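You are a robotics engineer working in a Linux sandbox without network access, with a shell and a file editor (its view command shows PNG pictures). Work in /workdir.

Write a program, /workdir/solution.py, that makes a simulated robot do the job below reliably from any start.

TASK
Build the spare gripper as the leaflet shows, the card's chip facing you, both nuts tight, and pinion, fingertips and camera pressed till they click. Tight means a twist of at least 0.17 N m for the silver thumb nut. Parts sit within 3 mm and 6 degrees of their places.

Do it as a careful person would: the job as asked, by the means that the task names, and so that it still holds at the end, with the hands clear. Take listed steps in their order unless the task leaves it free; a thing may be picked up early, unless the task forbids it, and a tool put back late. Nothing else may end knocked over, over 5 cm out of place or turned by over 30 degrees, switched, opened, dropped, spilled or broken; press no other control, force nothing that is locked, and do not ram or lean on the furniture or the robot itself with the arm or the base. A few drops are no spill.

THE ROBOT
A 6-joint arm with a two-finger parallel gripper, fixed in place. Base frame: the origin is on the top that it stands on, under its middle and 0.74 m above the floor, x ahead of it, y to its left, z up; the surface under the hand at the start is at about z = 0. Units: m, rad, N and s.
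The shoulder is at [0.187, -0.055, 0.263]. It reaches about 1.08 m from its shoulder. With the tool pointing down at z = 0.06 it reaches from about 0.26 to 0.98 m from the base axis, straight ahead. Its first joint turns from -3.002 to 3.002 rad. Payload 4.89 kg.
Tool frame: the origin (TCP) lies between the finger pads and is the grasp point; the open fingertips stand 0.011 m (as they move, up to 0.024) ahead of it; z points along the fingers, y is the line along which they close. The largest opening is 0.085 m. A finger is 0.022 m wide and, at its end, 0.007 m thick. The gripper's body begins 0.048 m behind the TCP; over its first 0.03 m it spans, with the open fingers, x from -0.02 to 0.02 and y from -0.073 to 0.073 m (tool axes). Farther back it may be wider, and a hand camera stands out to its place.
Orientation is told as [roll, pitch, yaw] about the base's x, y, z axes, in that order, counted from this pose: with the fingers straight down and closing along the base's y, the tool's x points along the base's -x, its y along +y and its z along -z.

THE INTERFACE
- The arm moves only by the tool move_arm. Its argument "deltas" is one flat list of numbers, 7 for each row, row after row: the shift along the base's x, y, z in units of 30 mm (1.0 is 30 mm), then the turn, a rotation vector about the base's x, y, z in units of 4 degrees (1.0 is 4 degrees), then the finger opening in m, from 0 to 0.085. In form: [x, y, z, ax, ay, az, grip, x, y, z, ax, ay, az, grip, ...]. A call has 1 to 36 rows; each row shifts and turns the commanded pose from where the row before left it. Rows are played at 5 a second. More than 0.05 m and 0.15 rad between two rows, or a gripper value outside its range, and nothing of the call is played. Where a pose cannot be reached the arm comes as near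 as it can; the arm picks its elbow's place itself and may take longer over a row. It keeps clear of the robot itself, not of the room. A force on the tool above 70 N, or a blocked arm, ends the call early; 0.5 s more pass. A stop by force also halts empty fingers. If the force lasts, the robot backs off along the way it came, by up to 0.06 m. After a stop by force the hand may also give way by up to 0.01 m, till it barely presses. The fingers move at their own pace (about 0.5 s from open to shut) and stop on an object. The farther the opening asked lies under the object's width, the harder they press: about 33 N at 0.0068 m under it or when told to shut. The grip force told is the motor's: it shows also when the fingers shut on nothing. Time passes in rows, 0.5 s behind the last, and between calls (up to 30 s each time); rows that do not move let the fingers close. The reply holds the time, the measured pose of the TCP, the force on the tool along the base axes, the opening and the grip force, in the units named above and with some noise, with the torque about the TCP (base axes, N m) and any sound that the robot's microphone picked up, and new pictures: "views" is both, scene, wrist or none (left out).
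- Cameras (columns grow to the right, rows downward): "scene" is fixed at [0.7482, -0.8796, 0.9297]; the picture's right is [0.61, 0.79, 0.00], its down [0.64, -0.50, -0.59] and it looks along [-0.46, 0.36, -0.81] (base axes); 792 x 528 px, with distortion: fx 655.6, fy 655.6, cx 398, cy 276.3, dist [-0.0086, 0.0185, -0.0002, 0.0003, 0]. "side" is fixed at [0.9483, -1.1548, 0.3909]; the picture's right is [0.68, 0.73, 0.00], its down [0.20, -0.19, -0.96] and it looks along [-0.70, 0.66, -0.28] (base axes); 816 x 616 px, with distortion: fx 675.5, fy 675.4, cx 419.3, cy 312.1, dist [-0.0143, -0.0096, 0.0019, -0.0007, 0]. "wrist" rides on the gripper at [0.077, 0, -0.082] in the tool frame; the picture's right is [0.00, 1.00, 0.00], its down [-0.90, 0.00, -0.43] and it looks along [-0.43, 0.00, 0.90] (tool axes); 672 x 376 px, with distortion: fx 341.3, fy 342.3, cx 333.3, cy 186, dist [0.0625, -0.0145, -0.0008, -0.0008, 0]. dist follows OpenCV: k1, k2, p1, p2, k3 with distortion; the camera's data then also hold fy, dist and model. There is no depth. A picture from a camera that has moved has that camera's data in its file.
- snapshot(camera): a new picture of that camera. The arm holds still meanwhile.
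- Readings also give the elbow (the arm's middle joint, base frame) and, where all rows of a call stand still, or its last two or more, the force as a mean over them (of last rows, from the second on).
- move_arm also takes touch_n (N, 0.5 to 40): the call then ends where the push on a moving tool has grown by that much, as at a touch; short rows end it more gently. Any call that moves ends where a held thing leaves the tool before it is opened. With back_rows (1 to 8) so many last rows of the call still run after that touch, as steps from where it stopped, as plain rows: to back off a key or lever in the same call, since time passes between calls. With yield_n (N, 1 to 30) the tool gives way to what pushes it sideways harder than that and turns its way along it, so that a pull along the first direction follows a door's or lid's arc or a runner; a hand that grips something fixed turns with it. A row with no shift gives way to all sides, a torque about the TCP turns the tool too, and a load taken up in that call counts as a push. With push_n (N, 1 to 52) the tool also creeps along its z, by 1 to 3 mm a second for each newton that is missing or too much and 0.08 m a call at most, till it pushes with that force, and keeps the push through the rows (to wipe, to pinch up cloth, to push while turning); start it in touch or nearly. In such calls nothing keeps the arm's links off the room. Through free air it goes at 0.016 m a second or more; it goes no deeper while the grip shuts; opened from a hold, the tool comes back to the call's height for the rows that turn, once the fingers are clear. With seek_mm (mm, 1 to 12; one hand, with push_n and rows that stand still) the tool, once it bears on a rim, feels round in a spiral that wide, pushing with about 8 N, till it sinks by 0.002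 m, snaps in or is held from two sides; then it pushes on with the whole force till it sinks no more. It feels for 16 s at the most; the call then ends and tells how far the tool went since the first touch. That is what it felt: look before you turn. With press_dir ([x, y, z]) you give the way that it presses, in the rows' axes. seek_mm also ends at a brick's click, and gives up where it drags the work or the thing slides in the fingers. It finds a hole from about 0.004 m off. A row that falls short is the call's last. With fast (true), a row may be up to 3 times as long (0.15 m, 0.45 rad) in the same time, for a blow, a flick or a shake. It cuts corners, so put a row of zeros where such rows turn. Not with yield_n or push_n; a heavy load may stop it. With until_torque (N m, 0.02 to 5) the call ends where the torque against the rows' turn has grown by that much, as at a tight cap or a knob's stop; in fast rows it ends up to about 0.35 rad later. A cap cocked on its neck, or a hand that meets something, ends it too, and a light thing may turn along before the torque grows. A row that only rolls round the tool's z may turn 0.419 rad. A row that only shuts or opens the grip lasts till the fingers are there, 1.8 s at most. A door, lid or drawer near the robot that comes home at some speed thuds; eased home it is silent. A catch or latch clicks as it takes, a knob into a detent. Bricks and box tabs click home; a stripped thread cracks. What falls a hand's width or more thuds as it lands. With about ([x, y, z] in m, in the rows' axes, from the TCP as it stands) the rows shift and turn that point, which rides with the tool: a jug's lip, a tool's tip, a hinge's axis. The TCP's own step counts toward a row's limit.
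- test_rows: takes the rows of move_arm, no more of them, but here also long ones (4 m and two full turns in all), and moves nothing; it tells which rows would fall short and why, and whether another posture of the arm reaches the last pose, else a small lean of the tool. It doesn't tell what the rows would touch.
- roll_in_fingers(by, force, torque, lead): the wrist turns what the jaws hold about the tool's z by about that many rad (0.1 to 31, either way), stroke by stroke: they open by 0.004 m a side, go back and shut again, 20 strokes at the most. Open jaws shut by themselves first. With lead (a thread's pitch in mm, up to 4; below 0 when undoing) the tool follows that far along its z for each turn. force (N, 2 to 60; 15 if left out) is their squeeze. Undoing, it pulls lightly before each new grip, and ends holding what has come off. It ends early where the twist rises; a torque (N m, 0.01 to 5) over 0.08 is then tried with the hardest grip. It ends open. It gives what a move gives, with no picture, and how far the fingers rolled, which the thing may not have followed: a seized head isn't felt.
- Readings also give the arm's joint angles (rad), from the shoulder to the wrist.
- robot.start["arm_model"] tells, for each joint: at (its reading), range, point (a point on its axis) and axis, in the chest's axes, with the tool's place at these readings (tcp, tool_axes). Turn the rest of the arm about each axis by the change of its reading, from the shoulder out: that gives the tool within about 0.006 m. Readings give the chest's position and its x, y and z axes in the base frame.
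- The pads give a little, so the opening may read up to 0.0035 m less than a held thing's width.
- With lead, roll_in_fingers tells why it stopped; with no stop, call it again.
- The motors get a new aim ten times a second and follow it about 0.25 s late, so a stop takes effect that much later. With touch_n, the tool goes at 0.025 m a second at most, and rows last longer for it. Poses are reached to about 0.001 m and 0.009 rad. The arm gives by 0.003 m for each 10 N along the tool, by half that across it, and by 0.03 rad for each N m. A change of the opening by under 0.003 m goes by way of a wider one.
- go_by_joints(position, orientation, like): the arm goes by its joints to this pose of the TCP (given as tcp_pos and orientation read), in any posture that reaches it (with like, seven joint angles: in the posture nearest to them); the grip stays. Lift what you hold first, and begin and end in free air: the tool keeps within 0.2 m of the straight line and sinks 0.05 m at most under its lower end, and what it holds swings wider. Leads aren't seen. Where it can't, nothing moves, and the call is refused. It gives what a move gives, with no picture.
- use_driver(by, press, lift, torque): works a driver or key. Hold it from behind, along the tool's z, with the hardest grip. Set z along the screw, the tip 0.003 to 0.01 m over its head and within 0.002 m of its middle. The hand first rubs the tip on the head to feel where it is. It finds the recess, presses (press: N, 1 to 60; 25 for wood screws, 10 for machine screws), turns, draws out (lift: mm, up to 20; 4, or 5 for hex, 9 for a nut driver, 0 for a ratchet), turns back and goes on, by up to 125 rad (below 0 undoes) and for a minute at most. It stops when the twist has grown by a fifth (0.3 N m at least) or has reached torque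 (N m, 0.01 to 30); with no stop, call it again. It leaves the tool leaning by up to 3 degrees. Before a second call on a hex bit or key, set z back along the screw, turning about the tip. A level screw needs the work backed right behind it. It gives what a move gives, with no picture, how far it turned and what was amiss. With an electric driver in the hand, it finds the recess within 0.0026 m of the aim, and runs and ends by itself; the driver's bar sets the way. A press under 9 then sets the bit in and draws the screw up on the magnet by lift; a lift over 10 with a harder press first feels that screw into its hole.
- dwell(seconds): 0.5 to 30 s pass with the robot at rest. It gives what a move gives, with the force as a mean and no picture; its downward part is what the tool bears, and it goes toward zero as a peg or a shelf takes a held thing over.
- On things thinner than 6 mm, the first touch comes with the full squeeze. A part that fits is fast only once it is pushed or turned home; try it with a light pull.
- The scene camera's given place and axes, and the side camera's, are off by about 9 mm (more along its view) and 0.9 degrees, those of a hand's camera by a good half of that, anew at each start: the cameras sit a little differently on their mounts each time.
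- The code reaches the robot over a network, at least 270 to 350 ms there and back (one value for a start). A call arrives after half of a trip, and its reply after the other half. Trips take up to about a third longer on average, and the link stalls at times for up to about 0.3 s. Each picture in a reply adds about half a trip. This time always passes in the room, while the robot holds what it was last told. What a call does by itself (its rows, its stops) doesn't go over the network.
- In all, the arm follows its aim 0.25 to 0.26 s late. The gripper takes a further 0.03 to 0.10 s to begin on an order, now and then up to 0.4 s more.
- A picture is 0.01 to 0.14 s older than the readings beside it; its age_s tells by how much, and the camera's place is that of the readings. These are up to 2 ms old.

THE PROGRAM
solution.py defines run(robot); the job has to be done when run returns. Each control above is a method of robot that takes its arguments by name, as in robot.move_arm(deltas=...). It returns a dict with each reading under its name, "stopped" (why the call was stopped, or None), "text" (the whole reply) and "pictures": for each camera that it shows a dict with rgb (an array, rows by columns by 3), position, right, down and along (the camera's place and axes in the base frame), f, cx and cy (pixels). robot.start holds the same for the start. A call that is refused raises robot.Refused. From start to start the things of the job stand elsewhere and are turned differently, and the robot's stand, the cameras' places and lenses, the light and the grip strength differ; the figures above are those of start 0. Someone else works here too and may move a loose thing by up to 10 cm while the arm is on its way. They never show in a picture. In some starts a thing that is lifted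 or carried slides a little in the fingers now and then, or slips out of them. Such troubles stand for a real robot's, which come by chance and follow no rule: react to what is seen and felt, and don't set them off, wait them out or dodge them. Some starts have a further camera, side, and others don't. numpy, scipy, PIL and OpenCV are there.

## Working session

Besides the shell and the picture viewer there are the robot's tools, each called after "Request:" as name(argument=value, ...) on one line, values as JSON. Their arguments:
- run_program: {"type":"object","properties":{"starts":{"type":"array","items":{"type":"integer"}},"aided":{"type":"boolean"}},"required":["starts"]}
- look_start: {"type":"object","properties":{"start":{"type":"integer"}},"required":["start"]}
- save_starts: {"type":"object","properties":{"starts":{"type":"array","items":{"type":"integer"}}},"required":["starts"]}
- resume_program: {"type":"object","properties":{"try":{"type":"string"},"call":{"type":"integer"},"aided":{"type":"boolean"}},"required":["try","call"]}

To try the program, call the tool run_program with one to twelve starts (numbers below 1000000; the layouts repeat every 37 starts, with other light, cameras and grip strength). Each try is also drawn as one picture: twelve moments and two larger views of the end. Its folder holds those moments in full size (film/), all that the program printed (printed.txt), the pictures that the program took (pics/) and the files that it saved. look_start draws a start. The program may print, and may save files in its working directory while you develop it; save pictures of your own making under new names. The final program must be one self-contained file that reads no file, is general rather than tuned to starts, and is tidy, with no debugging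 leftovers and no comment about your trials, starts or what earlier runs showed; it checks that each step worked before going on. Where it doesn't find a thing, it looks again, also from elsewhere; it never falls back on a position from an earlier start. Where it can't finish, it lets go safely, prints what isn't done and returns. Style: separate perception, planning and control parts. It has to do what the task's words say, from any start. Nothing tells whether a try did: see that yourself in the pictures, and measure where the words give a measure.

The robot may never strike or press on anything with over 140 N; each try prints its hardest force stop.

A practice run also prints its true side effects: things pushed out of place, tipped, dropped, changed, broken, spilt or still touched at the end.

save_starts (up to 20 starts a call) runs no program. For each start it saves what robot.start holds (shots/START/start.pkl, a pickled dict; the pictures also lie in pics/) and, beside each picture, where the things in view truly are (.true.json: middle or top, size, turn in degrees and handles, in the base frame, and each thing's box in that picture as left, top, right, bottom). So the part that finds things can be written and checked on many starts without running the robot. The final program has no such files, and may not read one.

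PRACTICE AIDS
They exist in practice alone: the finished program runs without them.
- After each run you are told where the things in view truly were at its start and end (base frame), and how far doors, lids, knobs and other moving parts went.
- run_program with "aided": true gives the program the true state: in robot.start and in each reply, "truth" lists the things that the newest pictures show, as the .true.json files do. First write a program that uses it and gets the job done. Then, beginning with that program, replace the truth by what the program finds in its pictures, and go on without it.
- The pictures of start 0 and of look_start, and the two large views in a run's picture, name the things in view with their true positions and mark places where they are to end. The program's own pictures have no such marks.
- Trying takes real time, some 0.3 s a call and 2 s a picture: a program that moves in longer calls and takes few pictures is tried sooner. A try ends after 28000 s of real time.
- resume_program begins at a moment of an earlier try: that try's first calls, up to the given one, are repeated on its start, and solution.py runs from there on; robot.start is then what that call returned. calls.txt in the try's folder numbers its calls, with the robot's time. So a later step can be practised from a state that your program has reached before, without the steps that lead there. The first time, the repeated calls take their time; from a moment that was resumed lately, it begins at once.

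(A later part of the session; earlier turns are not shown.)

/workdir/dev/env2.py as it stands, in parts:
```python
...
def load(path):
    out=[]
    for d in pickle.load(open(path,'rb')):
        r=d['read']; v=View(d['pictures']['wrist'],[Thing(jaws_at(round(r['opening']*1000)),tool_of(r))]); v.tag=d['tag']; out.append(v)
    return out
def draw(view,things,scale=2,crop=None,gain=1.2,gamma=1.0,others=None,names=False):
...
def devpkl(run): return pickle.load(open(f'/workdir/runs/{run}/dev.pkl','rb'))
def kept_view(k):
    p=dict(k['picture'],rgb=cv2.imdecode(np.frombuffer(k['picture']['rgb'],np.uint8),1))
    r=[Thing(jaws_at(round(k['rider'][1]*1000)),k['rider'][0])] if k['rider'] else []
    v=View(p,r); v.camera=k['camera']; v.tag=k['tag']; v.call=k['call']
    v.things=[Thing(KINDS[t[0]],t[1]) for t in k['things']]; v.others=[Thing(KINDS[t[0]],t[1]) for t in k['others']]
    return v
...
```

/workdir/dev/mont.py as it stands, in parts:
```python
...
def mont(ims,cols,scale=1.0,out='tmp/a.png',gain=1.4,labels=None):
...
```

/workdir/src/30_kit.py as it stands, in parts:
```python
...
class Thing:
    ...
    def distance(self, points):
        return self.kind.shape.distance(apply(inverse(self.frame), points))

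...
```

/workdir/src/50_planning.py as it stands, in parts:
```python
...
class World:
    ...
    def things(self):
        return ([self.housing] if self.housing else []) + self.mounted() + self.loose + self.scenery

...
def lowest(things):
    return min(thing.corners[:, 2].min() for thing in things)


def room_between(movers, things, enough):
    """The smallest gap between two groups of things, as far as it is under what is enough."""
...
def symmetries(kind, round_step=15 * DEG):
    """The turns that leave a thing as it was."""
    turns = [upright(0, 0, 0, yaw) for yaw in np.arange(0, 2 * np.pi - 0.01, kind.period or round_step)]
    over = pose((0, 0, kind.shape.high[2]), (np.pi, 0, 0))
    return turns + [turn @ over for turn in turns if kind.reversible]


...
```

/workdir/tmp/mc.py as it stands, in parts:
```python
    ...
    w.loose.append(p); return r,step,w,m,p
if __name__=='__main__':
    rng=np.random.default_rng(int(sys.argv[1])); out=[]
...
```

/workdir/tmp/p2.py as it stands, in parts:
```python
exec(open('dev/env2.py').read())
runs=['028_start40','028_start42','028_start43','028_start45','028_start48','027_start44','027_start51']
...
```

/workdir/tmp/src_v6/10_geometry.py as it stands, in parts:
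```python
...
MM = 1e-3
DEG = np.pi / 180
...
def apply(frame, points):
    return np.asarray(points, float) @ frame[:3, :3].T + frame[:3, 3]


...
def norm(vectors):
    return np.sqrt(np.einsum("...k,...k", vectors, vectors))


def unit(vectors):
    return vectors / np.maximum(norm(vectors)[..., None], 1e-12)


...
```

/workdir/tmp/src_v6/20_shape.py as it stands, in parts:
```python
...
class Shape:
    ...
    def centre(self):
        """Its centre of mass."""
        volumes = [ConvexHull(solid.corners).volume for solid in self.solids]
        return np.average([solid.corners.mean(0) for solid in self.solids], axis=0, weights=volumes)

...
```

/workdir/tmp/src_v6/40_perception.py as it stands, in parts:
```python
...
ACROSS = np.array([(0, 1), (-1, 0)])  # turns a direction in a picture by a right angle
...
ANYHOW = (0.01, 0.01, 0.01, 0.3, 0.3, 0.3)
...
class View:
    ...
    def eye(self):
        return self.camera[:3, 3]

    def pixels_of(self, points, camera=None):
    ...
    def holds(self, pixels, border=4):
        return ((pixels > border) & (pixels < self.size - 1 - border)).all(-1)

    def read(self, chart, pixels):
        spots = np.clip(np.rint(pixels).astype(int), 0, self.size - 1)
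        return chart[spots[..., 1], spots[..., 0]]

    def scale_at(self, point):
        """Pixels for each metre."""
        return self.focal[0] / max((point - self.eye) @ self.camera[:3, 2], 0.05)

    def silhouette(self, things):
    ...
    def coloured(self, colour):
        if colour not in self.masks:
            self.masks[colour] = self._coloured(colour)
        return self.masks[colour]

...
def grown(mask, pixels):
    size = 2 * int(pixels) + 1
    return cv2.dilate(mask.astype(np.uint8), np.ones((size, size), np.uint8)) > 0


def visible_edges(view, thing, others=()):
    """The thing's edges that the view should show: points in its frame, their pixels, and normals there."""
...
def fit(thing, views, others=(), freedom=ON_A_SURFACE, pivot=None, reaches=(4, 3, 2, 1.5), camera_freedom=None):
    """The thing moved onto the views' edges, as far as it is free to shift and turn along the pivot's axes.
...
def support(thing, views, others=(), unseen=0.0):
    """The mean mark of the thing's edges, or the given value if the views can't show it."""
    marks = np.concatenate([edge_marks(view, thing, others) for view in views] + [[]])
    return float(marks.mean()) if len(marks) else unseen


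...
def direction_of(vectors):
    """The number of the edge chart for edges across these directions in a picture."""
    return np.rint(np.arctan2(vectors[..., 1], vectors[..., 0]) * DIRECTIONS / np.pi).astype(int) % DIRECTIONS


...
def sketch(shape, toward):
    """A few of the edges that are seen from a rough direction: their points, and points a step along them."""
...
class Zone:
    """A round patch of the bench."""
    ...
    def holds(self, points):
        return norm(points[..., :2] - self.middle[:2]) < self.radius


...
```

```bash
cd /workdir; for r in runs/025_* runs/026_*; do echo "== $r"; grep -E "DROP|examine|ASKEW|FAILED" $r/trace.txt | cut -c1-150; done
```

```text
== runs/025_start21
  40 DROP motor [261.3 -643.9 57.4] 32.14
  55   examine motor [281.0 -685.8 12.1] [-1.0 0.00 -0.00] [[[281.0 -685.8 12.1] [-1.0 -0.00 0.00] 0.57]]
  84   examine motor [427.0 -552.0 12.1] [-1.0 -0.00 -0.00] [[[427.0 -552.4 12.1] [-1.00 0.00 0.00] 0.51]]
 122 DROP pinion [438.9 -706.7 44.9] 149.00
 137   examine pinion [459.3 -728.6 4.4] [0.00 -0.00 1.0] [[[457.7 -729.4 4.4] [0.00 -0.00 1.0] 0.56]]
 173 DROP bracket [315.7 -343.4 71.0] 33.95
 195   examine bracket [313.4 -346.8 12.2] [-1.00 -0.00 0.07] [[[313.2 -347.1 12.2] [-1.00 0.00 0.07] 0.67]]
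 233 DROP card [285.6 -290.8 48.1] 55.35
== runs/025_start25
  42 DROP left rack [258.0 -661.2 80.0] 50.02
  54   examine rack [231.7 -625.0 15.3] [0.00 0.00 1.0] [[[231.7 -624.8 15.3] [0.00 -0.00 1.0] 0.81]]
  70   examine rack [216.3 -650.8 15.3] [-0.00 -0.00 1.0] [[[216.3 -650.8 15.3] [0.00 0.00 1.0] 0.77]]
 131 DROP left finger [436.4 -171.8 68.8] 33.00
 146   examine finger [451.6 -170.8 9.7] [-0.00 1.0 0.00] [[[451.4 -170.7 9.7] [-0.00 1.00 -0.00] 0.87]]
 179 DROP right finger [406.1 -275.1 62.0] 59.00
 195   examine finger [387.0 -239.3 9.7] [-0.00 -1.0 -0.00] [[[387.2 -239.0 9.7] [-0.00 -1.0 -0.00] 0.81]]
 250   examine finger [433.4 -573.2 36.3] [-0.00 -0.00 1.0] [[[433.3 -573.3 36.3] [-0.00 -0.00 1.0] 0.81]]
 327 FAILED right finger the finger was not found
 336 DROP left fingertip [385.8 -425.1 50.6] 39.59
 351   examine fingertip [364.7 -428.6 7.9] [-1.0 -0.00 0.00] [[[364.4 -428.8 7.8] [-1.0 -0.00 -0.00] 0.76]]
 367 FAILED left fingertip stopped in row 11: the force on the tool passed its limit at 82 N (the readings are from after the stop); the commanded pos
== runs/025_start27
  90 DROP back roller [205.8 -837.4 44.8] 144.19
 104   examine roller [152.2 -722.1 7.7] [-1.0 0.00 0.00] []
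 113   examine roller [204.4 -903.9 4.1] [-0.00 0.00 1.0] [[[204.3 -904.2 4.2] [-0.00 0.00 1.0] 0.74]]
 142 DROP left end stop [428.6 -264.5 46.2] 145.28
 157   examine end stop [394.9 -268.2 6.6] [-0.00 -0.00 1.0] [[[395.0 -268.4 6.6] [-0.00 0.00 1.0] 0.88]]
 190 DROP cover [325.0 -692.9 69.1] 44.52
 205   examine cover [320.5 -712.9 3.8] [0.00 -0.00 1.0] [[[320.5 -712.9 3.8] [-0.00 0.00 1.0] 0.84]]
 239 DROP left nut [342.5 -280.3 45.7] 32.31
 254   examine thumb nut [355.7 -313.3 8.4] [-0.00 -0.00 -1.0] [[[355.5 -313.7 8.4] [0.00 0.00 -1.0] 0.49]]
 300 DROP card [419.5 -480.4 55.0] 31.49
== runs/025_start28
  40 DROP motor [417.4 -635.0 55.9] 29.91
  55   examine motor [410.5 -584.2 12.1] [-1.0 -0.00 0.00] [[[410.5 -584.0 12.1] [-1.0 -0.00 0.00] 0.61]]
  81   examine motor [430.9 -451.6 18.1] [0.00 0.00 1.0] [[[431.8 -451.0 18.1] [-0.00 -0.00 1.0] 0.86]]
 114 DROP pinion [213.2 -718.5 48.2] 130.09
 129   examine pinion [208.4 -808.0 4.4] [-0.00 0.00 1.0] [[[208.6 -807.6 4.4] [0.00 -0.00 1.0] 0.58]]
 157 DROP bracket [298.5 -304.0 68.1] 32.16
 199   examine bracket [234.3 -394.7 36.3] [-0.00 -0.00 1.0] []
 219   examine bracket [2.4 -689.6 12.2] [-1.00 -0.00 0.07] []
 222   examine bracket [-110.2 -753.1 12.2] [-1.00 0.00 0.07] []
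 222 FAILED bracket the bracket was not found
 234 DROP card [426.4 -367.3 53.7] 34.63
== runs/025_start30
  41 DROP left rack [284.7 -719.5 57.6] 47.56
  54   examine rack [252.9 -717.8 15.3] [0.00 0.00 1.00] [[[252.9 -718.0 15.3] [0.00 -0.00 1.0] 0.76]]
 106 DROP left finger [294.3 -207.8 72.8] 37.30
 120   examine finger [295.9 -227.6 8.2] [0.95 -0.00 -0.31] [[[295.9 -227.4 8.2] [0.95 0.00 -0.31] 0.73]]
 155 DROP right finger [387.8 -212.7 65.6] 153.17
 171   examine finger [371.6 -160.3 8.2] [0.95 -0.00 -0.31] [[[371.7 -160.2 8.2] [0.95 -0.00 -0.31] 0.73]]
 204   examine finger [430.5 -491.4 8.2] [0.95 -0.00 -0.31] [[[430.5 -491.4 8.2] [0.95 -0.00 -0.31] 0.74]]
 234   examine finger [430.1 -490.7 36.3] [-0.00 0.00 1.0] [[[430.0 -490.9 36.3] [-0.00 -0.00 1.0] 0.82]]
 278   examine fingertip [266.1 -227.3 11.6] [0.00 0.00 1.0] [[[265.9 -227.3 11.6] [-0.00 -0.00 1.0] 0.67]]
 293 DROP left fingertip [327.8 -252.6 51.4] 48.30
 309   examine fingertip [364.3 -201.8 10.9] [0.00 -1.00 -0.00] [[[363.8 -201.3 11.0] [0.00 -1.0 0.00] 0.65]]
 339 DROP right fingertip [292.0 -230.9 50.8] 36.03
 354   examine fingertip [273.6 -203.3 11.6] [-0.00 0.00 1.0] [[[272.7 -201.9 10.9] [0.00 -1.0 -0.00] 0.70]]
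 382   examine fingertip [430.6 -490.7 11.0] [0.00 -1.0 -0.00] [[[430.7 -491.4 11.0] [-0.00 -1.0 -0.00] 0.71]]
 439   examine fingertip [432.9 -496.9 11.6] [0.00 0.00 1.0] [[[432.5 -496.9 11.6] [0.00 0.00 1.0] 0.72]]
== runs/025_start31
  79 DROP back roller [425.9 -754.5 50.0] 51.22
  94   examine roller [344.2 -782.9 7.7] [-1.00 -0.00 -0.00] []
 105   examine roller [418.4 -789.5 7.7] [-1.00 0.00 -0.00] [[[418.4 -789.4 7.7] [-1.0 0.00 0.00] 0.68]]
 138 DROP left end stop [374.8 -63.3 47.3] 121.10
 153   examine end stop [432.7 -118.1 6.6] [-0.00 -0.00 1.0] [[[432.7 -118.0 6.6] [-0.00 0.00 1.0] 0.83]]
 192 DROP cover [353.2 -792.2 63.1] 32.26
 207   examine cover [357.7 -800.9 3.8] [0.00 -0.00 1.0] [[[357.8 -801.2 3.8] [0.00 -0.00 1.0] 0.91]]
 241 DROP left nut [440.0 -331.6 56.1] 53.11
 256   examine thumb nut [433.2 -304.7 8.4] [0.00 0.00 -1.0] [[[433.1 -304.7 8.4] [-0.00 0.00 -1.0] 0.53]]
 296 DROP card [402.9 -469.1 50.1] 50.12
== runs/026_start21
  41 DROP left spacer [289.2 -541.1 109.7] 179.79
  53   examine motor [404.7 -591.2 18.2] [-0.00 -0.00 1.0] []
  66   ASKEW spacer []
  89   examine spacer [81.3 -606.1 6.7] [-1.00 0.00 -0.00] [[[81.6 -606.4 6.7] [-1.00 -0.00 0.00] 0.80]]
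 145   examine spacer [428.6 -550.7 5.7] [0.00 0.00 1.0] [[[428.4 -550.8 5.7] [-0.00 0.00 1.0] 0.89]]
 178 DROP back roller [232.6 -552.1 81.8] 0.21
 190   examine roller [240.8 -567.7 7.7] [-1.0 0.00 0.00] []
 200   examine roller [299.0 -643.0 7.7] [-1.0 -0.00 -0.00] []
 214   examine roller [323.4 -580.7 7.7] [-1.0 -0.00 -0.00] [[[298.9 -564.6 7.7] [-1.0 -0.00 0.00] 0.52]]
 247 DROP cover [265.2 -475.4 107.5] 179.74
 271   examine roller [298.9 -564.6 7.7] [-1.0 -0.00 0.00] [[[312.1 -563.9 7.7] [-1.00 0.00 -0.00] 0.51]]
 277   ASKEW cover []
 312   ASKEW cover []
 312 FAILED cover the cover was not found
 322 DROP card [398.3 -506.3 50.0] 49.26
 354   examine card [427.3 -500.4 1.5] [0.00 1.00 -0.00] [[[427.0 -500.6 1.5] [0.00 1.0 0.00] 0.82]]
 394   examine card [428.8 -564.8 1.5] [-0.00 1.0 0.00] [[[428.5 -565.1 1.5] [-0.00 1.0 0.00] 0.81]]
 442   examine card [429.3 -568.3 1.5] [-0.00 1.00 0.00] [[[429.2 -569.1 1.5] [-0.00 1.00 0.00] 0.84]]
 489   examine card [429.8 -569.2 1.5] [-0.00 1.00 0.00] [[[429.7 -569.6 1.5] [-0.00 1.0 -0.00] 0.83]]
 536   examine card [429.7 -569.5 1.5] [-0.00 1.00 0.00] [[[429.4 -570.1 1.5] [0.00 1.0 -0.00] 0.85]]
 582   examine card [429.8 -568.9 1.5] [-0.00 1.00 0.00] [[[429.8 -569.6 1.5] [-0.00 1.00 0.00] 0.82]]
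 629   examine card [430.6 -569.3 1.5] [-0.00 1.00 0.00] [[[430.8 -569.9 1.5] [0.00 1.0 -0.00] 0.81]]
 676   examine card [430.0 -569.1 1.5] [-0.00 1.00 0.00] [[[430.1 -569.8 1.5] [-0.00 1.0 0.00] 0.83]]
 676 FAILED card the card would not go into its place
== runs/026_start25
  42 DROP motor [274.5 -494.4 123.4] 0.00
  65   ASKEW motor []
  99   ASKEW motor []
  99 FAILED motor the motor was not found
 112 DROP bracket [346.4 -480.8 100.1] 0.28
 132   examine bracket [345.4 -487.1 6.7] [0.00 -1.00 0.08] []
 145   ASKEW bracket []
 167   examine bracket [212.7 -495.2 12.2] [-1.00 0.00 0.07] []
 188   examine bracket [214.6 -503.4 12.2] [-1.00 -0.00 0.07] []
 195   ASKEW bracket []
 195 FAILED bracket the bracket was not found
 205 DROP card [434.9 -308.6 80.3] 58.70
 229   examine card [462.3 -303.6 1.5] [0.00 -1.0 -0.00] [[[462.4 -303.4 1.5] [0.00 -1.0 -0.00] 0.85]]
 270   examine card [464.2 -310.1 1.5] [-0.00 -1.0 0.00] [[[464.4 -309.7 1.5] [0.00 -1.0 0.00] 0.84]]
 300   examine card [464.5 -310.1 1.5] [0.00 -1.0 0.00] [[[464.8 -310.1 1.5] [0.00 -1.0 0.00] 0.84]]
 343   examine card [464.6 -310.7 1.5] [0.00 -1.0 0.00] [[[464.6 -310.6 1.5] [0.00 -1.0 -0.00] 0.84]]
 391   examine card [430.6 -568.0 1.5] [0.00 -1.00 0.00] [[[430.9 -568.4 1.5] [-0.00 -1.0 0.00] 0.85]]
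 432   examine card [431.6 -567.9 1.5] [-0.00 -1.0 0.00] [[[431.8 -568.1 1.5] [-0.00 -1.0 0.00] 0.83]]
 481   examine card [429.6 -568.7 1.5] [0.00 -1.00 0.00] [[[430.1 -568.9 1.5] [-0.00 -1.0 -0.00] 0.87]]
 528   examine card [430.2 -568.7 1.5] [0.00 -1.00 0.00] [[[430.5 -569.2 1.5] [-0.00 -1.0 0.00] 0.85]]
 570   examine card [430.2 -569.1 1.5] [0.00 -1.00 0.00] [[[430.4 -569.4 1.5] [-0.00 -1.0 0.00] 0.89]]
 612   examine card [430.0 -569.0 1.5] [0.00 -1.00 0.00] [[[430.5 -569.5 1.5] [-0.00 -1.0 0.00] 0.87]]
 612 FAILED card the card would not go into its place
== runs/026_start27
  41 DROP left end stop [242.2 -571.1 84.2] 179.89
  53   examine end stop [191.4 -615.5 6.6] [-0.00 -0.00 1.0] [[[191.1 -615.4 6.6] [-0.00 -0.00 1.0] 0.92]]
  88   examine rack [132.7 -609.2 15.3] [0.00 -0.00 1.0] [[[132.3 -609.2 15.3] [0.00 -0.00 1.0] 0.72]]
 123 DROP right rack [284.9 -462.7 120.1] 0.17
 142   examine rack [460.4 -506.6 15.3] [0.00 -0.00 1.0] []
 149   ASKEW rack []
 172   examine rack [465.1 -586.2 15.3] [0.00 0.00 1.0] [[[464.9 -586.3 15.3] [0.00 0.00 1.0] 0.67]]
 205 DROP left finger [248.6 -558.5 141.1] 0.41
 219   examine finger [170.6 -629.1 12.5] [-0.98 0.00 0.21] [[[170.1 -629.2 12.5] [-0.98 0.00 0.21] 0.73]]
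 253 DROP left fingertip [274.8 -568.4 173.8] 0.29
 268   examine fingertip [349.5 -635.0 11.0] [0.00 -1.0 0.00] [[[349.7 -635.1 10.9] [0.00 -1.0 0.00] 0.64]]
== runs/026_start28
  40 DROP left spacer [247.7 -522.0 108.7] 179.89
  56   ASKEW spacer [[[230.4 -507.8 40.7] [-1.00 -0.00 -0.03] 0.81]]
  82 FAILED right spacer the spacer can't be gripped where it lies
  92 DROP card [343.5 -312.0 48.2] 52.73
 117   examine card [352.3 -309.2 1.5] [-0.00 1.0 -0.00] [[[352.0 -309.9 1.5] [0.00 1.0 -0.00] 0.86]]
 157   examine card [431.8 -449.7 1.5] [-0.00 -1.0 -0.00] [[[431.0 -449.6 1.5] [-0.00 1.0 0.00] 0.92]]
 209   ASKEW card []
 243   ASKEW card []
 243 FAILED card the card was not found
== runs/026_start30
  41 DROP motor [252.1 -512.9 122.8] 0.00
  57   ASKEW motor [[[302.2 -500.6 49.8] [-0.96 0.01 0.28] 0.57]]
  57 FAILED motor the motor can't be gripped where it lies
  66 DROP front roller [286.4 -468.2 108.9] 0.17
  80   examine roller [309.6 -636.3 7.7] [-1.0 -0.00 0.00] []
  90   examine roller [310.0 -621.1 7.7] [-1.0 0.00 0.00] []
 103   examine roller [219.5 -595.4 7.7] [-1.0 0.00 0.00] []
 110   ASKEW roller [[[213.6 -535.9 16.5] [-1.00 -0.00 0.02] 0.66]]
 142 DROP right end stop [283.0 -400.7 90.1] 179.89
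 166   ASKEW end stop []
 187   examine roller [213.6 -535.9 16.5] [-1.00 -0.00 0.02] []
 207   ASKEW end stop []
 207 FAILED right end stop the end stop was not found
 218 DROP bracket [344.4 -490.2 99.5] 1.54
 242   examine bracket [350.6 -513.4 12.2] [-1.00 0.00 0.07] [[[350.7 -513.4 12.2] [-1.00 -0.00 0.07] 0.68]]
 277 DROP camera [340.6 -501.1 133.0] 0.21
 294   examine camera [371.1 -505.6 14.8] [-0.00 0.00 1.00] [[[371.2 -505.4 14.8] [-0.00 0.00 1.0] 0.59]]
 343   examine camera [433.2 -515.0 14.8] [-0.00 -0.00 1.0] [[[432.9 -515.5 14.8] [0.00 -0.00 1.0] 0.62]]
== runs/026_start31
  42 DROP back roller [228.1 -515.5 89.1] 179.84
  60   examine roller [241.6 -570.5 7.7] [-1.0 0.00 -0.00] []
  70   examine roller [254.1 -700.4 7.7] [-1.0 0.00 -0.00] []
  85   examine roller [69.4 -500.6 7.7] [-1.0 0.00 0.00] [[[69.3 -500.8 7.7] [-1.0 -0.00 0.00] 0.58]]
 138 DROP right rack [269.0 -492.3 119.5] 0.37
 162   examine rack [391.0 -641.2 15.3] [-0.00 0.00 1.0] [[[391.4 -642.7 15.3] [0.00 -0.00 1.0] 0.75]]
 195 DROP right finger [269.3 -403.4 141.1] 0.53
 206   examine finger [287.2 -355.3 12.5] [-0.98 0.00 0.21] [[[287.0 -355.6 12.5] [-0.98 0.00 0.21] 0.83]]
 238 DROP right fingertip [298.8 -410.4 148.4] 0.21
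 262   ASKEW fingertip [[[288.8 -494.4 85.0] [-0.19 0.01 0.98] 0.52]]
```

```bash
cd /workdir; export OMP_NUM_THREADS=1 OPENBLAS_NUM_THREADS=1; cat > tmp/q1.py <<'E'
exec(open('dev/env2.py').read())
def attitudes_of(kind, step=15 * DEG):
    """Rotation matrices, about a step apart, for all the ways in which a kind can be turned."""
    found = []
    for tilt in np.arange(0, (np.pi / 2 if kind.reversible else np.pi) + 0.01, step):
        few = max(1, round(2 * np.pi * np.sin(tilt) / step))
        yaws = np.linspace(0, 2 * np.pi, few, endpoint=False)
        spins = np.arange(0, max(kind.period - 0.01, 0.01), step)
        found += [(spin - yaw, tilt, yaw) for yaw in yaws for spin in spins]
    return Rotation.from_euler("zyz", found).as_matrix()

def stray_charts(view, kind, known, blur):
    explained = np.zeros_like(view.edge_charts, np.uint8)
    for thing in known:
        _, pixels, normals = visible_edges(view, thing, known)
        spots = np.rint(pixels).astype(int)
        explained[direction_of(normals), spots[:, 1], spots[:, 0]] = 1
    explained |= np.roll(explained, 1, 0) | np.roll(explained, -1, 0)
    weights = (0.3 + 0.7 * grown(view.coloured(kind.colour), 2)) * ~grown(view.silhouette(view.riders), 3)
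    return np.stack([cv2.GaussianBlur(np.float32(chart * weights * ~grown(mask, 3)), (0, 0), blur)
                     for chart, mask in zip(view.edge_charts, explained)])

def strewn(kind, views, known, zone, count, budget=2e7, dbg=None):
    shape = kind.shape
    turns = attitudes_of(kind)
    pitch = np.clip(0.1 * shape.radius, 2 * MM, 4 * MM)
    across = np.arange(-zone.radius, zone.radius, pitch)
    places = np.stack(np.meshgrid(zone.middle[0] + across, zone.middle[1] + across, np.arange(0, 0.13, pitch)), -1).reshape(-1, 3)
    places = places[zone.holds(places)]
    room = places[:, 2].copy()
    for thing in known:
        near = norm(places - thing.middle) < thing.kind.shape.radius + shape.radius
        room[near] = np.minimum(room[near], np.concatenate([thing.distance(p) for p in np.array_split(places[near], 1 + near.sum() // 5000)]))
    inner = -shape.distance(shape.centre[None])[0]
    places = places[(room > inner - pitch) & (room < 0.8 * shape.radius)]
    scale = np.mean([view.scale_at(places.mean(0)) for view in views])
    charts = [stray_charts(view, kind, known, 0.7 * pitch * scale) for view in views]
    pixels = [view.pixels_of(places) for view in views]
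    density = sum(np.sqrt(view.read(cv2.GaussianBlur(chart.sum(0), (0, 0), 0.5 * shape.radius * scale), spots) * view.holds(spots))
                  for view, chart, spots in zip(views, charts, pixels))
    n0=len(places)
    places = places[np.argsort(-density)[:int(budget / len(turns))]]
    border = 200
    charts = [np.pad(chart, ((0, 0), (border, border), (border, border))) for chart in charts]
    strides = np.array([1, charts[0].shape[2]])
    tiles = np.floor(places / 0.04) @ (1, 100, 10000)
    found = []
    for tile in np.unique(tiles):
        spots = places[tiles == tile]
        middle, marks = spots.mean(0), 0
        for view, chart in zip(views, charts):
            towards = np.rint(5 * unit(view.eye - middle) @ turns).astype(int)
            points = np.array([np.resize(sketch(shape, tuple(toward)).swapaxes(0, 1), (48, 2, 3)) for toward in towards])
            pixels = view.pixels_of((points - shape.centre) @ turns.swapaxes(1, 2)[:, None] + middle)
            offsets = np.clip(np.rint(pixels[:, :, 0] - view.pixels_of(middle)).astype(int), -border, border) @ strides
            offsets += direction_of((pixels[:, :, 1] - pixels[:, :, 0]) @ ACROSS) * chart[0].size
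            centres = (np.clip(np.rint(view.pixels_of(spots)).astype(int), 0, view.size - 1) + border) @ strides
            marks = marks + np.sqrt(sum(chart.take(centres[:, None] + column) for column in offsets.T))
        best = np.argsort(-marks, None)[:400]
        found += [(marks.flat[i], spots[i // len(turns)], turns[i % len(turns)]) for i in best]
    chosen, outlines = [], []
    probes = shape.corners if kind.period else np.array([(0, 0, 0), (0, 0, shape.high[2])])
    for mark, place, turn in sorted(found, key=lambda entry: -entry[0]):
        frame = np.eye(4); frame[:3, :3] = turn; frame[:3, 3] = place - turn @ shape.centre
        outline = apply(frame, probes)
        if all(norm(outline - other).max() > 3 * pitch for other in outlines) and apply(frame, shape.corners)[:, 2].min() > -2 * pitch:
            chosen.append(Thing(kind, frame)); outlines.append(outline)
            if len(chosen) == count: break
    if dbg is not None: dbg.update(n0=n0,n=len(places),A=len(turns),tiles=len(np.unique(tiles)))
    return chosen

def sets():
    out=[]
    for r in sorted(glob.glob('runs/02[678]_*')):
        r=r[5:]; ks=[k for k in devpkl(r)['kept'] if k['tag']=='askew']; cur=[]
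        for k in ks:
            if cur and (k['call']-cur[-1]['call']>6 or k['things'][0][0]!=cur[0]['things'][0][0] or len(cur)==3): out.append((r,cur)); cur=[]
            cur.append(k)
        if cur: out.append((r,cur))
    return out
if __name__=='__main__':
    S=sets(); pickle.dump(S,open('tmp/askew_sets.pkl','wb'))
    ims=[];labels=[]
    for i,(r,ks) in enumerate(S):
        print(i,r,[k['call'] for k in ks],ks[0]['things'][0][0],ks[0]['things'][0][1][:3,3]/MM)
        for k in ks[:3]: ims.append(draw(kept_view(k),[],scale=1,gain=1.3)); labels.append(f"{i} {k['things'][0][0]}")
    pickle.dump((ims,labels),open('tmp/q1_ims.pkl','wb'))
E
timeout 550 python3 tmp/q1.py; cat dev/mont.py
```

```text
0 026_start21 [62, 64, 66] spacer [ 289.2 -541.1    5. ]
1 026_start21 [273, 275, 277] cover [ 270.1 -490.1    5. ]
2 026_start21 [308, 310, 312] cover [ 273.1 -490.1   46.4]
3 026_start25 [61, 63, 65] motor [ 270.2 -489.7    5. ]
4 026_start25 [95, 97, 99] motor [ 273.2 -489.7   46.4]
5 026_start25 [141, 143, 145] bracket [ 346.4 -480.8    5. ]
6 026_start25 [191, 193, 195] bracket [ 273.2 -489.7   46.4]
7 026_start27 [145, 147, 149] rack [ 284.9 -462.7    5. ]
8 026_start28 [52, 54, 56] spacer [ 229.5 -513.5   40.9]
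9 026_start28 [205, 207, 209] card [ 217.5 -490.3    5. ]
10 026_start28 [239, 241, 243] card [ 273.8 -490.3   46.4]
11 026_start30 [53, 55, 57] motor [ 285.3 -496.7   44.7]
12 026_start30 [106, 108, 110] roller [ 217.8 -536.1   16.4]
13 026_start30 [162, 164, 166] end stop [ 270.  -403.5    5. ]
14 026_start30 [203, 205, 207] end stop [ 273.  -490.5   46.4]
15 026_start31 [256, 259, 262] fingertip [ 286.7 -494.3   73.7]
16 027_start54 [279, 281, 283] cover [ 362.7 -565.1    4. ]
17 028_start46 [74, 76, 78] motor [ 438.2 -630.3    5. ]
18 028_start46 [94, 96, 98] motor [ 273.2 -490.2   46.4]
import pickle,cv2,numpy as np,sys
def mont(ims,cols,scale=1.0,out='tmp/a.png',gain=1.4,labels=None):
    ims=[cv2.resize(cv2.convertScaleAbs(np.ascontiguousarray(i[:,:,::-1]),alpha=gain),None,fx=scale,fy=scale,interpolation=cv2.INTER_CUBIC if scale>1 else cv2.INTER_AREA) for i in ims]
    h=max(i.shape[0] for i in ims); w=max(i.shape[1] for i in ims)
    ims=[np.pad(i,((0,h-i.shape[0]),(0,w-i.shape[1]),(0,0))) for i in ims]
    if labels:
        for i,l in zip(ims,labels): cv2.putText(i,str(l),(4,18),0,0.6,(0,255,255),2)
    while len(ims)%cols: ims.append(np.zeros_like(ims[0]))
    cv2.imwrite(out,np.vstack([np.hstack(ims[i:i+cols]) for i in range(0,len(ims),cols)]))
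```

```bash
cd /workdir; export OMP_NUM_THREADS=1 OPENBLAS_NUM_THREADS=1; cat > tmp/q2.py <<'E'
import sys; ids=list(map(int,sys.argv[2:])); tag=sys.argv[1]; __name__='x'
exec(open('tmp/q1.py').read())
S=pickle.load(open('tmp/askew_sets.pkl','rb')); R={}
for i in ids:
    r,ks=S[i]; views=[kept_view(k) for k in ks]; known=views[0].others; kind=views[0].things[0].kind
    zone=Zone(views[0].things[0].frame[:3,3],0.12); dbg={}; t0=time.time()
    g=strewn(kind,views,known,zone,80,dbg=dbg); t1=time.time()
    rated=[]
    for j,t in enumerate(g):
        u=fit(t,views,known,ANYHOW,reaches=(8,6,4,3,2,1.5)); rated.append((support(u,views,known),j,u))
    rated.sort(key=lambda e:-e[0]); top=[]
    for s,j,u in rated:
        if all(norm(u.middle-o[2].middle)>8*MM for o in top): top.append((s,j,u))
    print(i,kind.name,dbg,round(t1-t0),round(time.time()-t1),flush=True)
    for s,j,u in top[:3]: print('    ',round(s,2),j,u.middle/MM,u.frame[2,:3].round(2),'low',round(lowest([u])/MM,1),'room',round(room_between([u],known,0.02)/MM,1),[round(support(u,[v],known,-1),2) for v in views],flush=True)
    R[i]=[(s,j,u.frame) for s,j,u in rated]
pickle.dump(R,open(f'tmp/q2_{tag}.pkl','wb'))
E
(timeout 570 python3 tmp/q2.py a 0 1 3 5 7 8 9 > tmp/q2a.log 2>&1 &) ; timeout 560 python3 tmp/q2.py b 17 16 11 12 13 15 4 2 14 > tmp/q2b.log 2>&1; sleep 5; cat tmp/q2a.log tmp/q2b.log
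```

```text
0 spacer {'n0': 52781, 'n': 52781, 'A': 104, 'tiles': 62} 7 5
     0.0 0 [ 238.6 -548.    29.1] [ 1.   0.  -0.2] low 21.1 room -3.0 [0.0, -1, -1]
     0.0 1 [ 285.3 -586.8    7.8] [0.5 0.  0.9] low -0.5 room 0.5 [0.0, -1, 0.0]
     0.0 2 [ 301.6 -656.    11.8] [0.8 0.4 0.4] low 3.3 room -0.2 [0.0, 0.0, 0.0]
1 cover {'n0': 71728, 'n': 16025, 'A': 1248, 'tiles': 67} 26 11
     0.9 17 [ 228.1 -426.9   44.3] [-0.5 -0.8  0.4] low 0.1 room 0.3 [0.85, 0.95, 0.94]
     0.56 63 [ 226.3 -419.3   40.5] [-0.4 -0.8  0.4] low -3.5 room -1.2 [0.53, 0.64, 0.55]
     0.38 50 [ 225.  -434.7   51.3] [-0.5 -0.7  0.6] low 9.1 room -3.1 [0.39, 0.36, 0.4]
3 motor {'n0': 209614, 'n': 108695, 'A': 184, 'tiles': 78} 14 9
     0.72 61 [ 264.1 -484.3   54.8] [ 0.7 -0.6  0.5] low 34.9 room -5.0 [0.7, 0.82, 0.65]
     0.34 42 [ 264.6 -478.9   48.3] [-0.3 -0.8 -0.5] low 33.3 room -5.9 [0.34, 0.31, 0.37]
     0.32 24 [ 256.6 -477.3   61.4] [ 0.6 -0.6  0.5] low 41.4 room -3.7 [0.26, 0.46, 0.26]
5 bracket {'n0': 50137, 'n': 9057, 'A': 2208, 'tiles': 45} 23 9
     0.81 6 [ 345.9 -480.7   36.2] [0. 0. 1.] low -0.1 room 3.7 [0.8, 0.8, 0.83]
     0.62 66 [ 469.2 -482.5   43.7] [-0.7 -0.7  0. ] low 28.5 room 14.4 [0.58, 0.67, -1]
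     0.62 56 [ 466.9 -457.8   46. ] [ 0.7 -0.7 -0.3] low 23.8 room 17.4 [0.59, 0.64, -1]
7 rack {'n0': 87582, 'n': 4528, 'A': 4416, 'tiles': 32} 31 16
     0.28 77 [ 288.7 -447.7  118.7] [-0.3 -0.9  0.4] low 101.0 room 16.0 [0.13, 0.13, 0.64]
     0.27 48 [ 304.8 -449.6  105.8] [-0.5 -0.8 -0. ] low 77.1 room 20.0 [0.54, 0.09, 0.18]
     0.26 79 [ 335.9 -444.8  113.6] [-0.4 -0.4  0.8] low 78.3 room 20.0 [0.61, 0.15, 0.04]
8 spacer {'n0': 56004, 'n': 56004, 'A': 104, 'tiles': 63} 6 6
     0.82 1 [ 230.4 -507.8   40.7] [0.3 1.  0. ] low 33.7 room 0.5 [0.78, 0.82, 0.85]
     0.43 7 [ 233.4 -509.3   51. ] [-0.1 -1.   0.2] low 43.1 room -1.9 [0.54, 0.34, 0.42]
     0.32 34 [ 241.6 -510.5   52.3] [-0.1 -1.   0.1] low 44.9 room -4.4 [0.82, 0.09, 0.0]
9 card {'n0': 107393, 'n': 4528, 'A': 4416, 'tiles': 11} 21 10
     0.78 11 [ 223.2 -491.4   56.8] [ 0.  -0.1  1. ] low 33.9 room -1.0 [0.86, 0.58, 0.88]
     0.42 12 [ 236.1 -492.    62.7] [-0.   0.7 -0.7] low 45.6 room 2.6 [0.44, 0.04, 0.67]
     0.4 71 [ 222.7 -491.4   65.7] [ 0.  -0.1  1. ] low 42.7 room -0.7 [0.46, 0.39, 0.29]
17 motor {'n0': 81257, 'n': 81257, 'A': 184, 'tiles': 37} 10 7
     0.55 40 [ 367.2 -632.7   14.7] [-0.9  0.1 -0.4] low -0.3 room 0.4 [0.41, 0.46, 0.73]
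     0.24 18 [ 377.5 -631.     9.4] [-0.9  0.1 -0.5] low -5.7 room 3.1 [0.29, 0.2, 0.24]
     0.22 73 [ 358.9 -633.9   14.6] [0.1 0.1 1. ] low -4.9 room -4.2 [0.12, 0.12, 0.39]
16 cover {'n0': 49585, 'n': 16025, 'A': 1248, 'tiles': 56} 24 11
     0.87 49 [ 363.1 -565.1    7.9] [0.1 0.1 1. ] low -0.2 room 0.6 [0.87, 0.88, 0.85]
     0.49 36 [ 356.2 -554.5    8.6] [0.1 0.1 1. ] low 0.4 room 0.8 [0.55, 0.58, 0.36]
     0.46 22 [ 369.8 -575.5    7.3] [0.1 0.1 1. ] low -0.9 room 2.2 [0.45, 0.45, 0.47]
11 motor {'n0': 212199, 'n': 108695, 'A': 184, 'tiles': 81} 14 9
     0.58 17 [ 302.2 -500.6   49.8] [-1.   0.1  0.3] low 33.0 room -0.3 [0.71, 0.58, 0.36]
     0.39 2 [ 307.9 -502.8   42.5] [-0.9  0.   0.4] low 24.4 room -3.9 [0.48, 0.48, 0.13]
     0.32 52 [ 310.6 -502.4   52.5] [ 0.9 -0.1 -0.4] low 37.3 room -6.3 [0.45, 0.32, 0.18]
12 roller {'n0': 65051, 'n': 65051, 'A': 104, 'tiles': 64} 7 6
     0.92 38 [ 300.3 -513.3   20.7] [0.2 1.  0.2] low 12.3 room -2.1 [-1, -1, 0.92]
     0.8 69 [ 303.6 -524.2   26.8] [ 0.8 -0.1  0.5] low 18.1 room 0.1 [-1, -1, 0.8]
     0.62 40 [ 242.3 -430.4    3. ] [ 1.  -0.3  0. ] low -4.8 room -3.6 [0.62, -1, -1]
13 end stop {'n0': 40401, 'n': 40401, 'A': 104, 'tiles': 69} 5 6
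     0.0 0 [ 294.6 -483.3   49.1] [0.3 0.6 0.7] low 39.7 room -5.8 [0.0, 0.0, 0.0]
     0.0 3 [ 291.  -484.1   58.5] [0.4 0.2 0.9] low 49.6 room -2.3 [0.0, 0.0, 0.0]
     0.0 6 [ 293.6 -474.5   56.5] [0.3 0.7 0.7] low 47.0 room -3.3 [0.0, 0.0, 0.0]
15 fingertip {'n0': 144905, 'n': 9057, 'A': 2208, 'tiles': 25} 21 8
     0.53 34 [ 228.3 -440.4   17. ] [-0.1  0.7 -0.7] low 0.3 room -3.4 [-1, 0.36, 0.63]
     0.51 63 [ 249.2 -488.    57. ] [-0.5  0.9  0.1] low 42.1 room -5.7 [0.39, 0.56, 0.55]
     0.44 73 [ 223.5 -458.    27. ] [-0.6 -0.2  0.8] low 11.1 room -2.9 [-1, 0.41, 0.48]
4 motor {'n0': 211402, 'n': 108695, 'A': 184, 'tiles': 75} 13 9
     0.72 46 [ 264.3 -484.4   54.9] [ 0.7 -0.6  0.5] low 35.1 room -4.9 [0.59, 0.78, 0.77]
     0.37 65 [ 260.9 -482.5   47.6] [0.3 0.9 0.4] low 29.8 room -7.4 [0.63, 0.25, 0.23]
     0.34 43 [ 256.2 -476.4   62.5] [ 0.5 -0.7  0.6] low 41.8 room -4.5 [0.35, 0.52, 0.19]
2 cover {'n0': 71419, 'n': 16025, 'A': 1248, 'tiles': 67} 26 12
     0.89 14 [ 228.4 -426.9   44.7] [-0.5 -0.8  0.4] low 0.5 room 0.1 [0.93, 0.95, 0.83]
     0.45 60 [ 239.6 -428.5   38.7] [ 1.  -0.1  0.1] low -8.7 room -7.5 [0.21, 0.74, 0.26]
     0.33 0 [ 215.3 -452.2   43.3] [ 0.8 -0.2  0.6] low -1.9 room -3.8 [0.34, 0.2, 0.44]
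14 end stop {'n0': 46857, 'n': 46857, 'A': 104, 'tiles': 67} 7 7
     0.0 27 [ 301.  -498.3   67.1] [ 0.3  1.  -0. ] low 60.2 room -1.2 [0.0, 0.0, 0.0]
     0.0 0 [ 288.1 -496.3   63.8] [-0.3 -1.  -0. ] low 56.6 room 0.3 [0.0, 0.0, 0.0]
     0.0 2 [ 298.6 -482.1   54.2] [ 1.  -0.3  0.1] low 46.5 room -1.7 [0.0, 0.0, 0.0]
```

```bash
cd /workdir; export OMP_NUM_THREADS=1 OPENBLAS_NUM_THREADS=1; cat > tmp/q3.py <<'E'
__name__='x'
exec(open('tmp/q1.py').read())
S=pickle.load(open('tmp/askew_sets.pkl','rb')); ims=[]
for i in (15,12):
    r,ks=S[i]; views=[kept_view(k) for k in ks]; known=views[0].others; kind=views[0].things[0].kind
    ims+=[draw(v,[],scale=1,gain=1.0,gamma=0.7) for v in views]
    ims+=[np.repeat(np.clip(stray_charts(v,kind,known,0.7).max(0)*300,0,255).astype(np.uint8)[...,None],3,2) for v in views]
mont(ims,3,gain=1.0)
E
timeout 500 python3 tmp/q3.py
```

```text
(no output)
```

View /workdir/tmp/a.png

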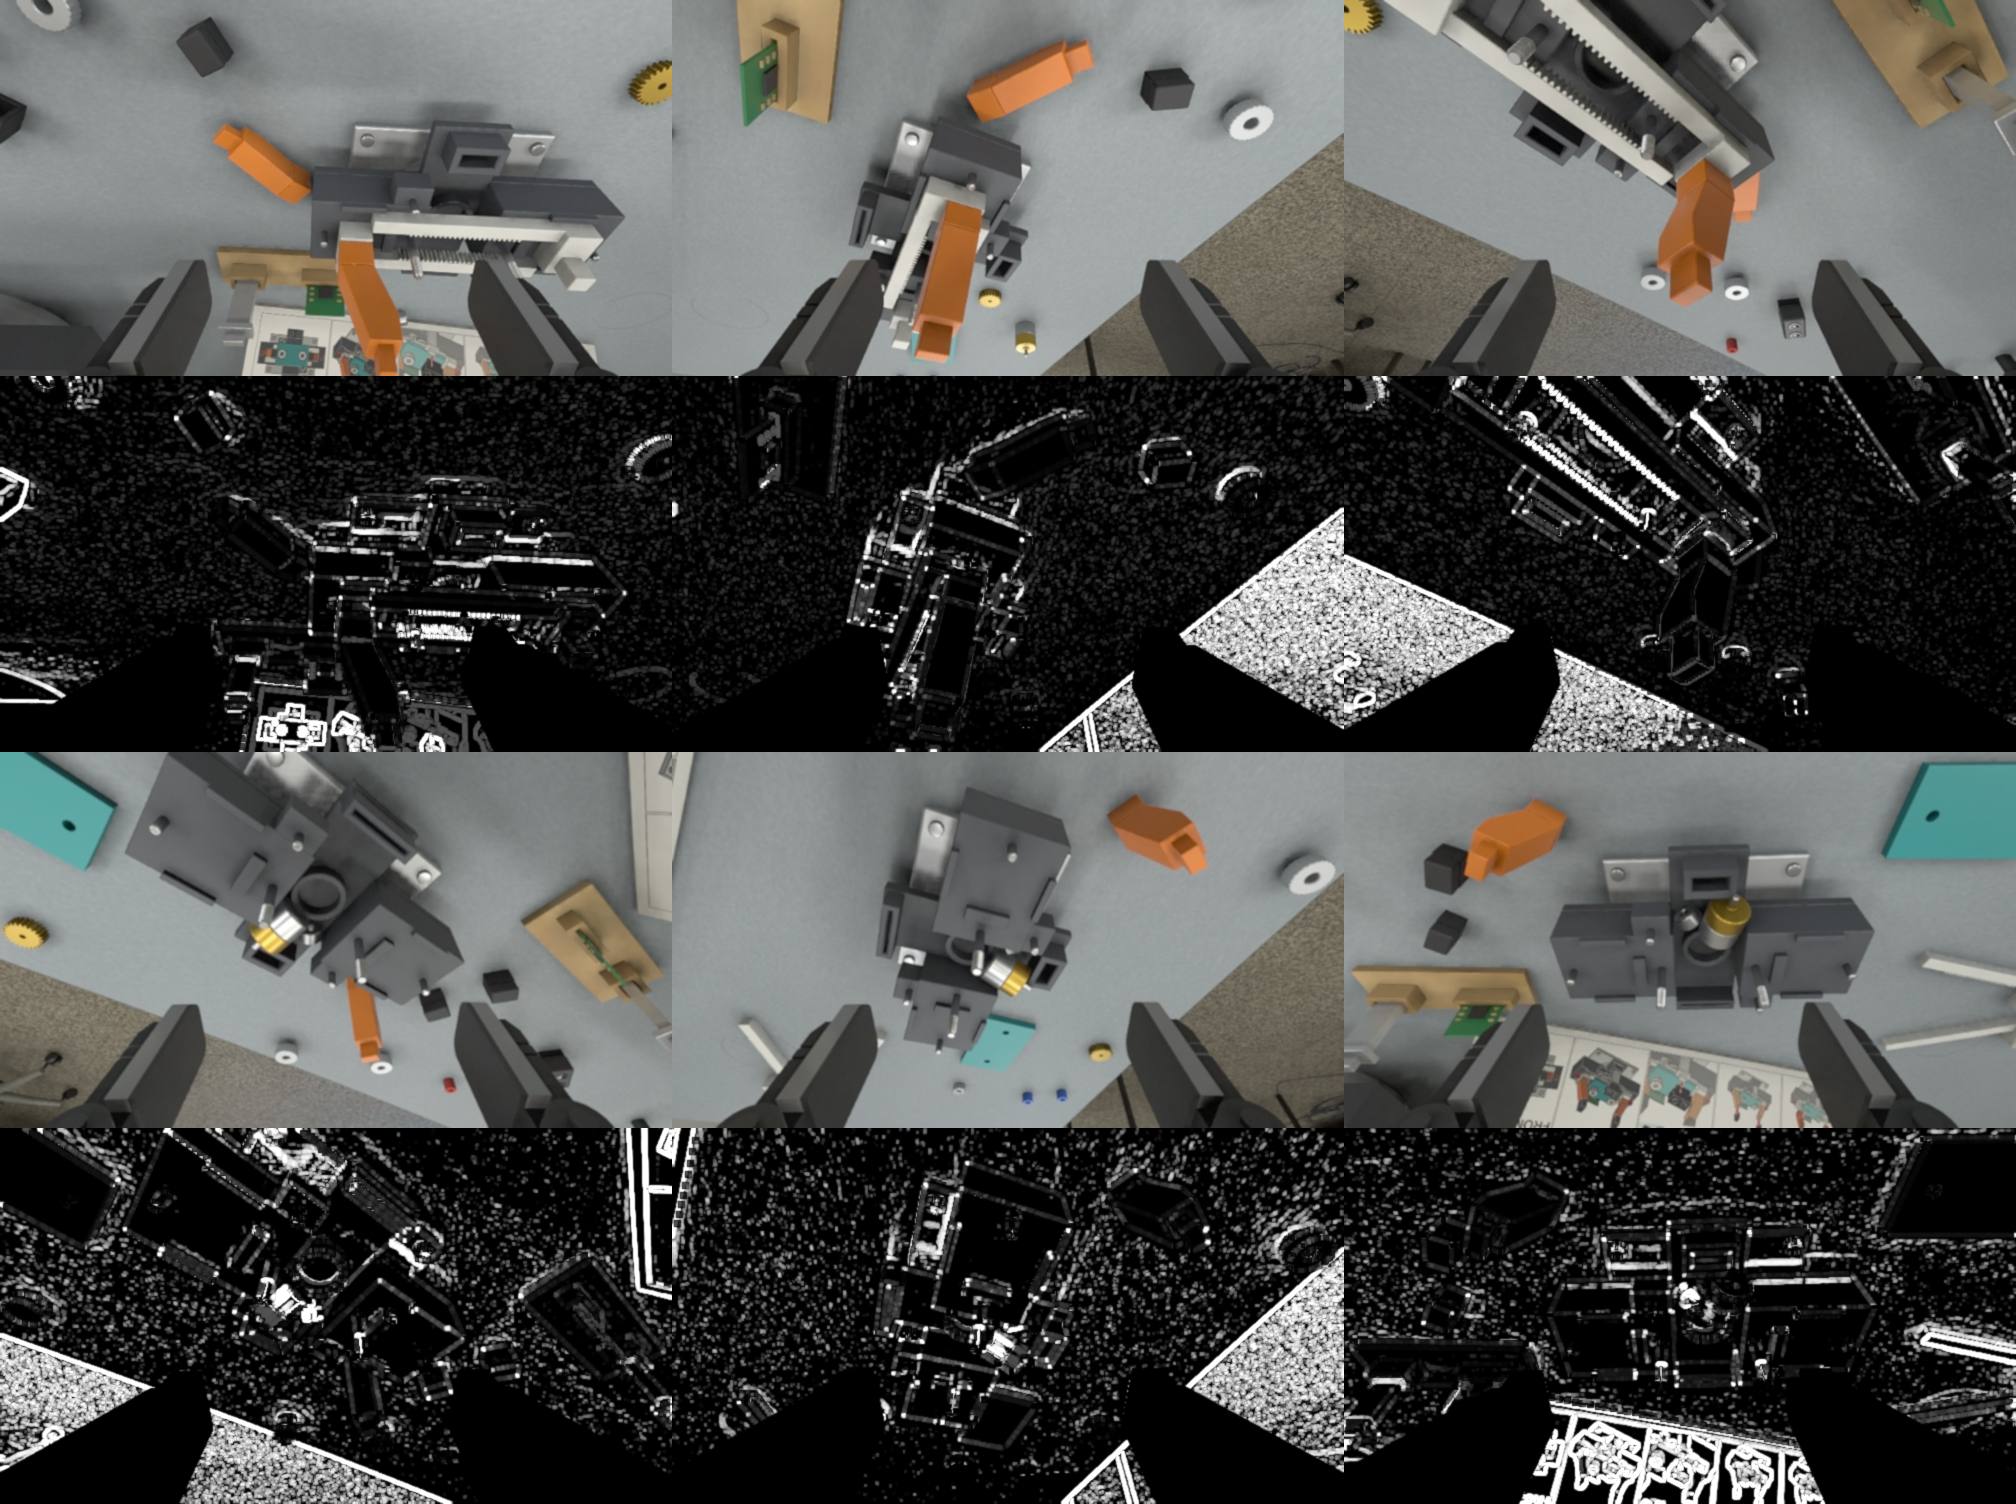

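```bash
cd /workdir; export OMP_NUM_THREADS=1 OPENBLAS_NUM_THREADS=1; python3 - <<'E'
s=open('tmp/q1.py').read()
s=s.replace('''    return np.stack([cv2.GaussianBlur(np.float32(chart * weights * ~grown(mask, 3)), (0, 0), blur)
                     for chart, mask in zip(view.edge_charts, explained)])''','''    charts = np.stack([cv2.GaussianBlur(np.float32(chart ** P['pw'] * weights * ~grown(mask, 3)), (0, 0), blur * P['blur'])
                     for chart, mask in zip(view.edge_charts, explained)])
    charts = np.maximum(0, charts - P['iso'] * np.median(charts, axis=0))
    return (charts * blur * P['blur'] / (charts * blur * P['blur'] + P['sat'])).astype(np.float32)''')
s=s.replace("def attitudes_of","P=dict(pw=1,blur=1,iso=1,sat=100)\ndef attitudes_of",1)
open('tmp/q1.py','w').write(s)
E
cat > tmp/q4.py <<'E'
import sys; ids=list(map(int,sys.argv[2:])); variants=eval(sys.argv[1]); __name__='x'
exec(open('tmp/q1.py').read())
S=pickle.load(open('tmp/askew_sets.pkl','rb')); R={**pickle.load(open('tmp/q2_a.pkl','rb')),**pickle.load(open('tmp/q2_b.pkl','rb'))}
def symmetric_gap(a,b):
    if a.kind.period==0:
        ax=np.array([(0,0,0),(0,0,a.kind.shape.high[2])]); pa,pb=apply(a.frame,ax),apply(b.frame,ax)
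        return min(norm(pa-pb).max(),norm(pa-pb[::-1]).max() if a.kind.reversible else 1)
    return min(norm(a.corners-apply(b.frame@s,b.kind.shape.corners)).max() for s in symmetries(a.kind))
for i in ids:
    r,ks=S[i]; views=[kept_view(k) for k in ks]; known=views[0].others; kind=views[0].things[0].kind
    true=Thing(kind,R[i][0][2]); zone=Zone(true.middle+(0.02,0.02,0),0.07); out=[]
    for v in variants:
        P.update(dict(pw=1,blur=1,iso=1,sat=100),**v)
        g=strewn(kind,views,known,zone,80,budget=0.7e7)
        gaps=np.array([symmetric_gap(t,true) for t in g])/kind.shape.radius
        near=np.flatnonzero(gaps<0.28); out.append(f"{near[:2].tolist()}{gaps.min():.2f}")
    print(i,kind.name,*out,flush=True)
E
V='[dict(iso=0),dict(),dict(sat=0.5),dict(sat=0.2),dict(sat=0.5,blur=0.6),dict(sat=0.2,blur=0.6),dict(sat=0.3,pw=2)]'
(timeout 570 python3 tmp/q4.py "$V" 3 8 1 5 > tmp/q4a.log 2>&1 &) ; timeout 560 python3 tmp/q4.py "$V" 17 11 16 9 > tmp/q4b.log 2>&1; sleep 15; cat tmp/q4a.log tmp/q4b.log
```

```text
3 motor [3]0.05 [4, 34]0.08 [1]0.08 [0]0.08 [1]0.08 [0]0.08 [0]0.08
8 spacer [1]0.11 [1]0.11 [2]0.11 [3]0.26 [1]0.11 [2]0.11 [2]0.11
1 cover [0, 3]0.19 [0, 3]0.19 [0, 2]0.19 [0, 2]0.19 [0, 2]0.19 [0, 2]0.19 [0, 1]0.19
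5 bracket [0]0.03 [0]0.03 [0]0.03 [0]0.03 [0]0.03 [0]0.03 [0]0.03
17 motor [0, 6]0.18 [7, 38]0.18 [0, 4]0.18 [0, 2]0.18 [0, 2]0.18 [0, 2]0.18 [0, 3]0.18
11 motor [0]0.08 [0]0.08 [0]0.08 [0, 25]0.08 [0]0.08 [0]0.08 [0, 9]0.08
16 cover [1, 2]0.12 [1, 2]0.12 [0, 1]0.12 [0, 1]0.12 [1, 2]0.12 [0, 2]0.12 [0, 1]0.12
9 card [8, 37]0.16 [26]0.25 [7, 28]0.08 [5, 20]0.08 [9, 29]0.08 [8, 19]0.08 [3, 17]0.08
```

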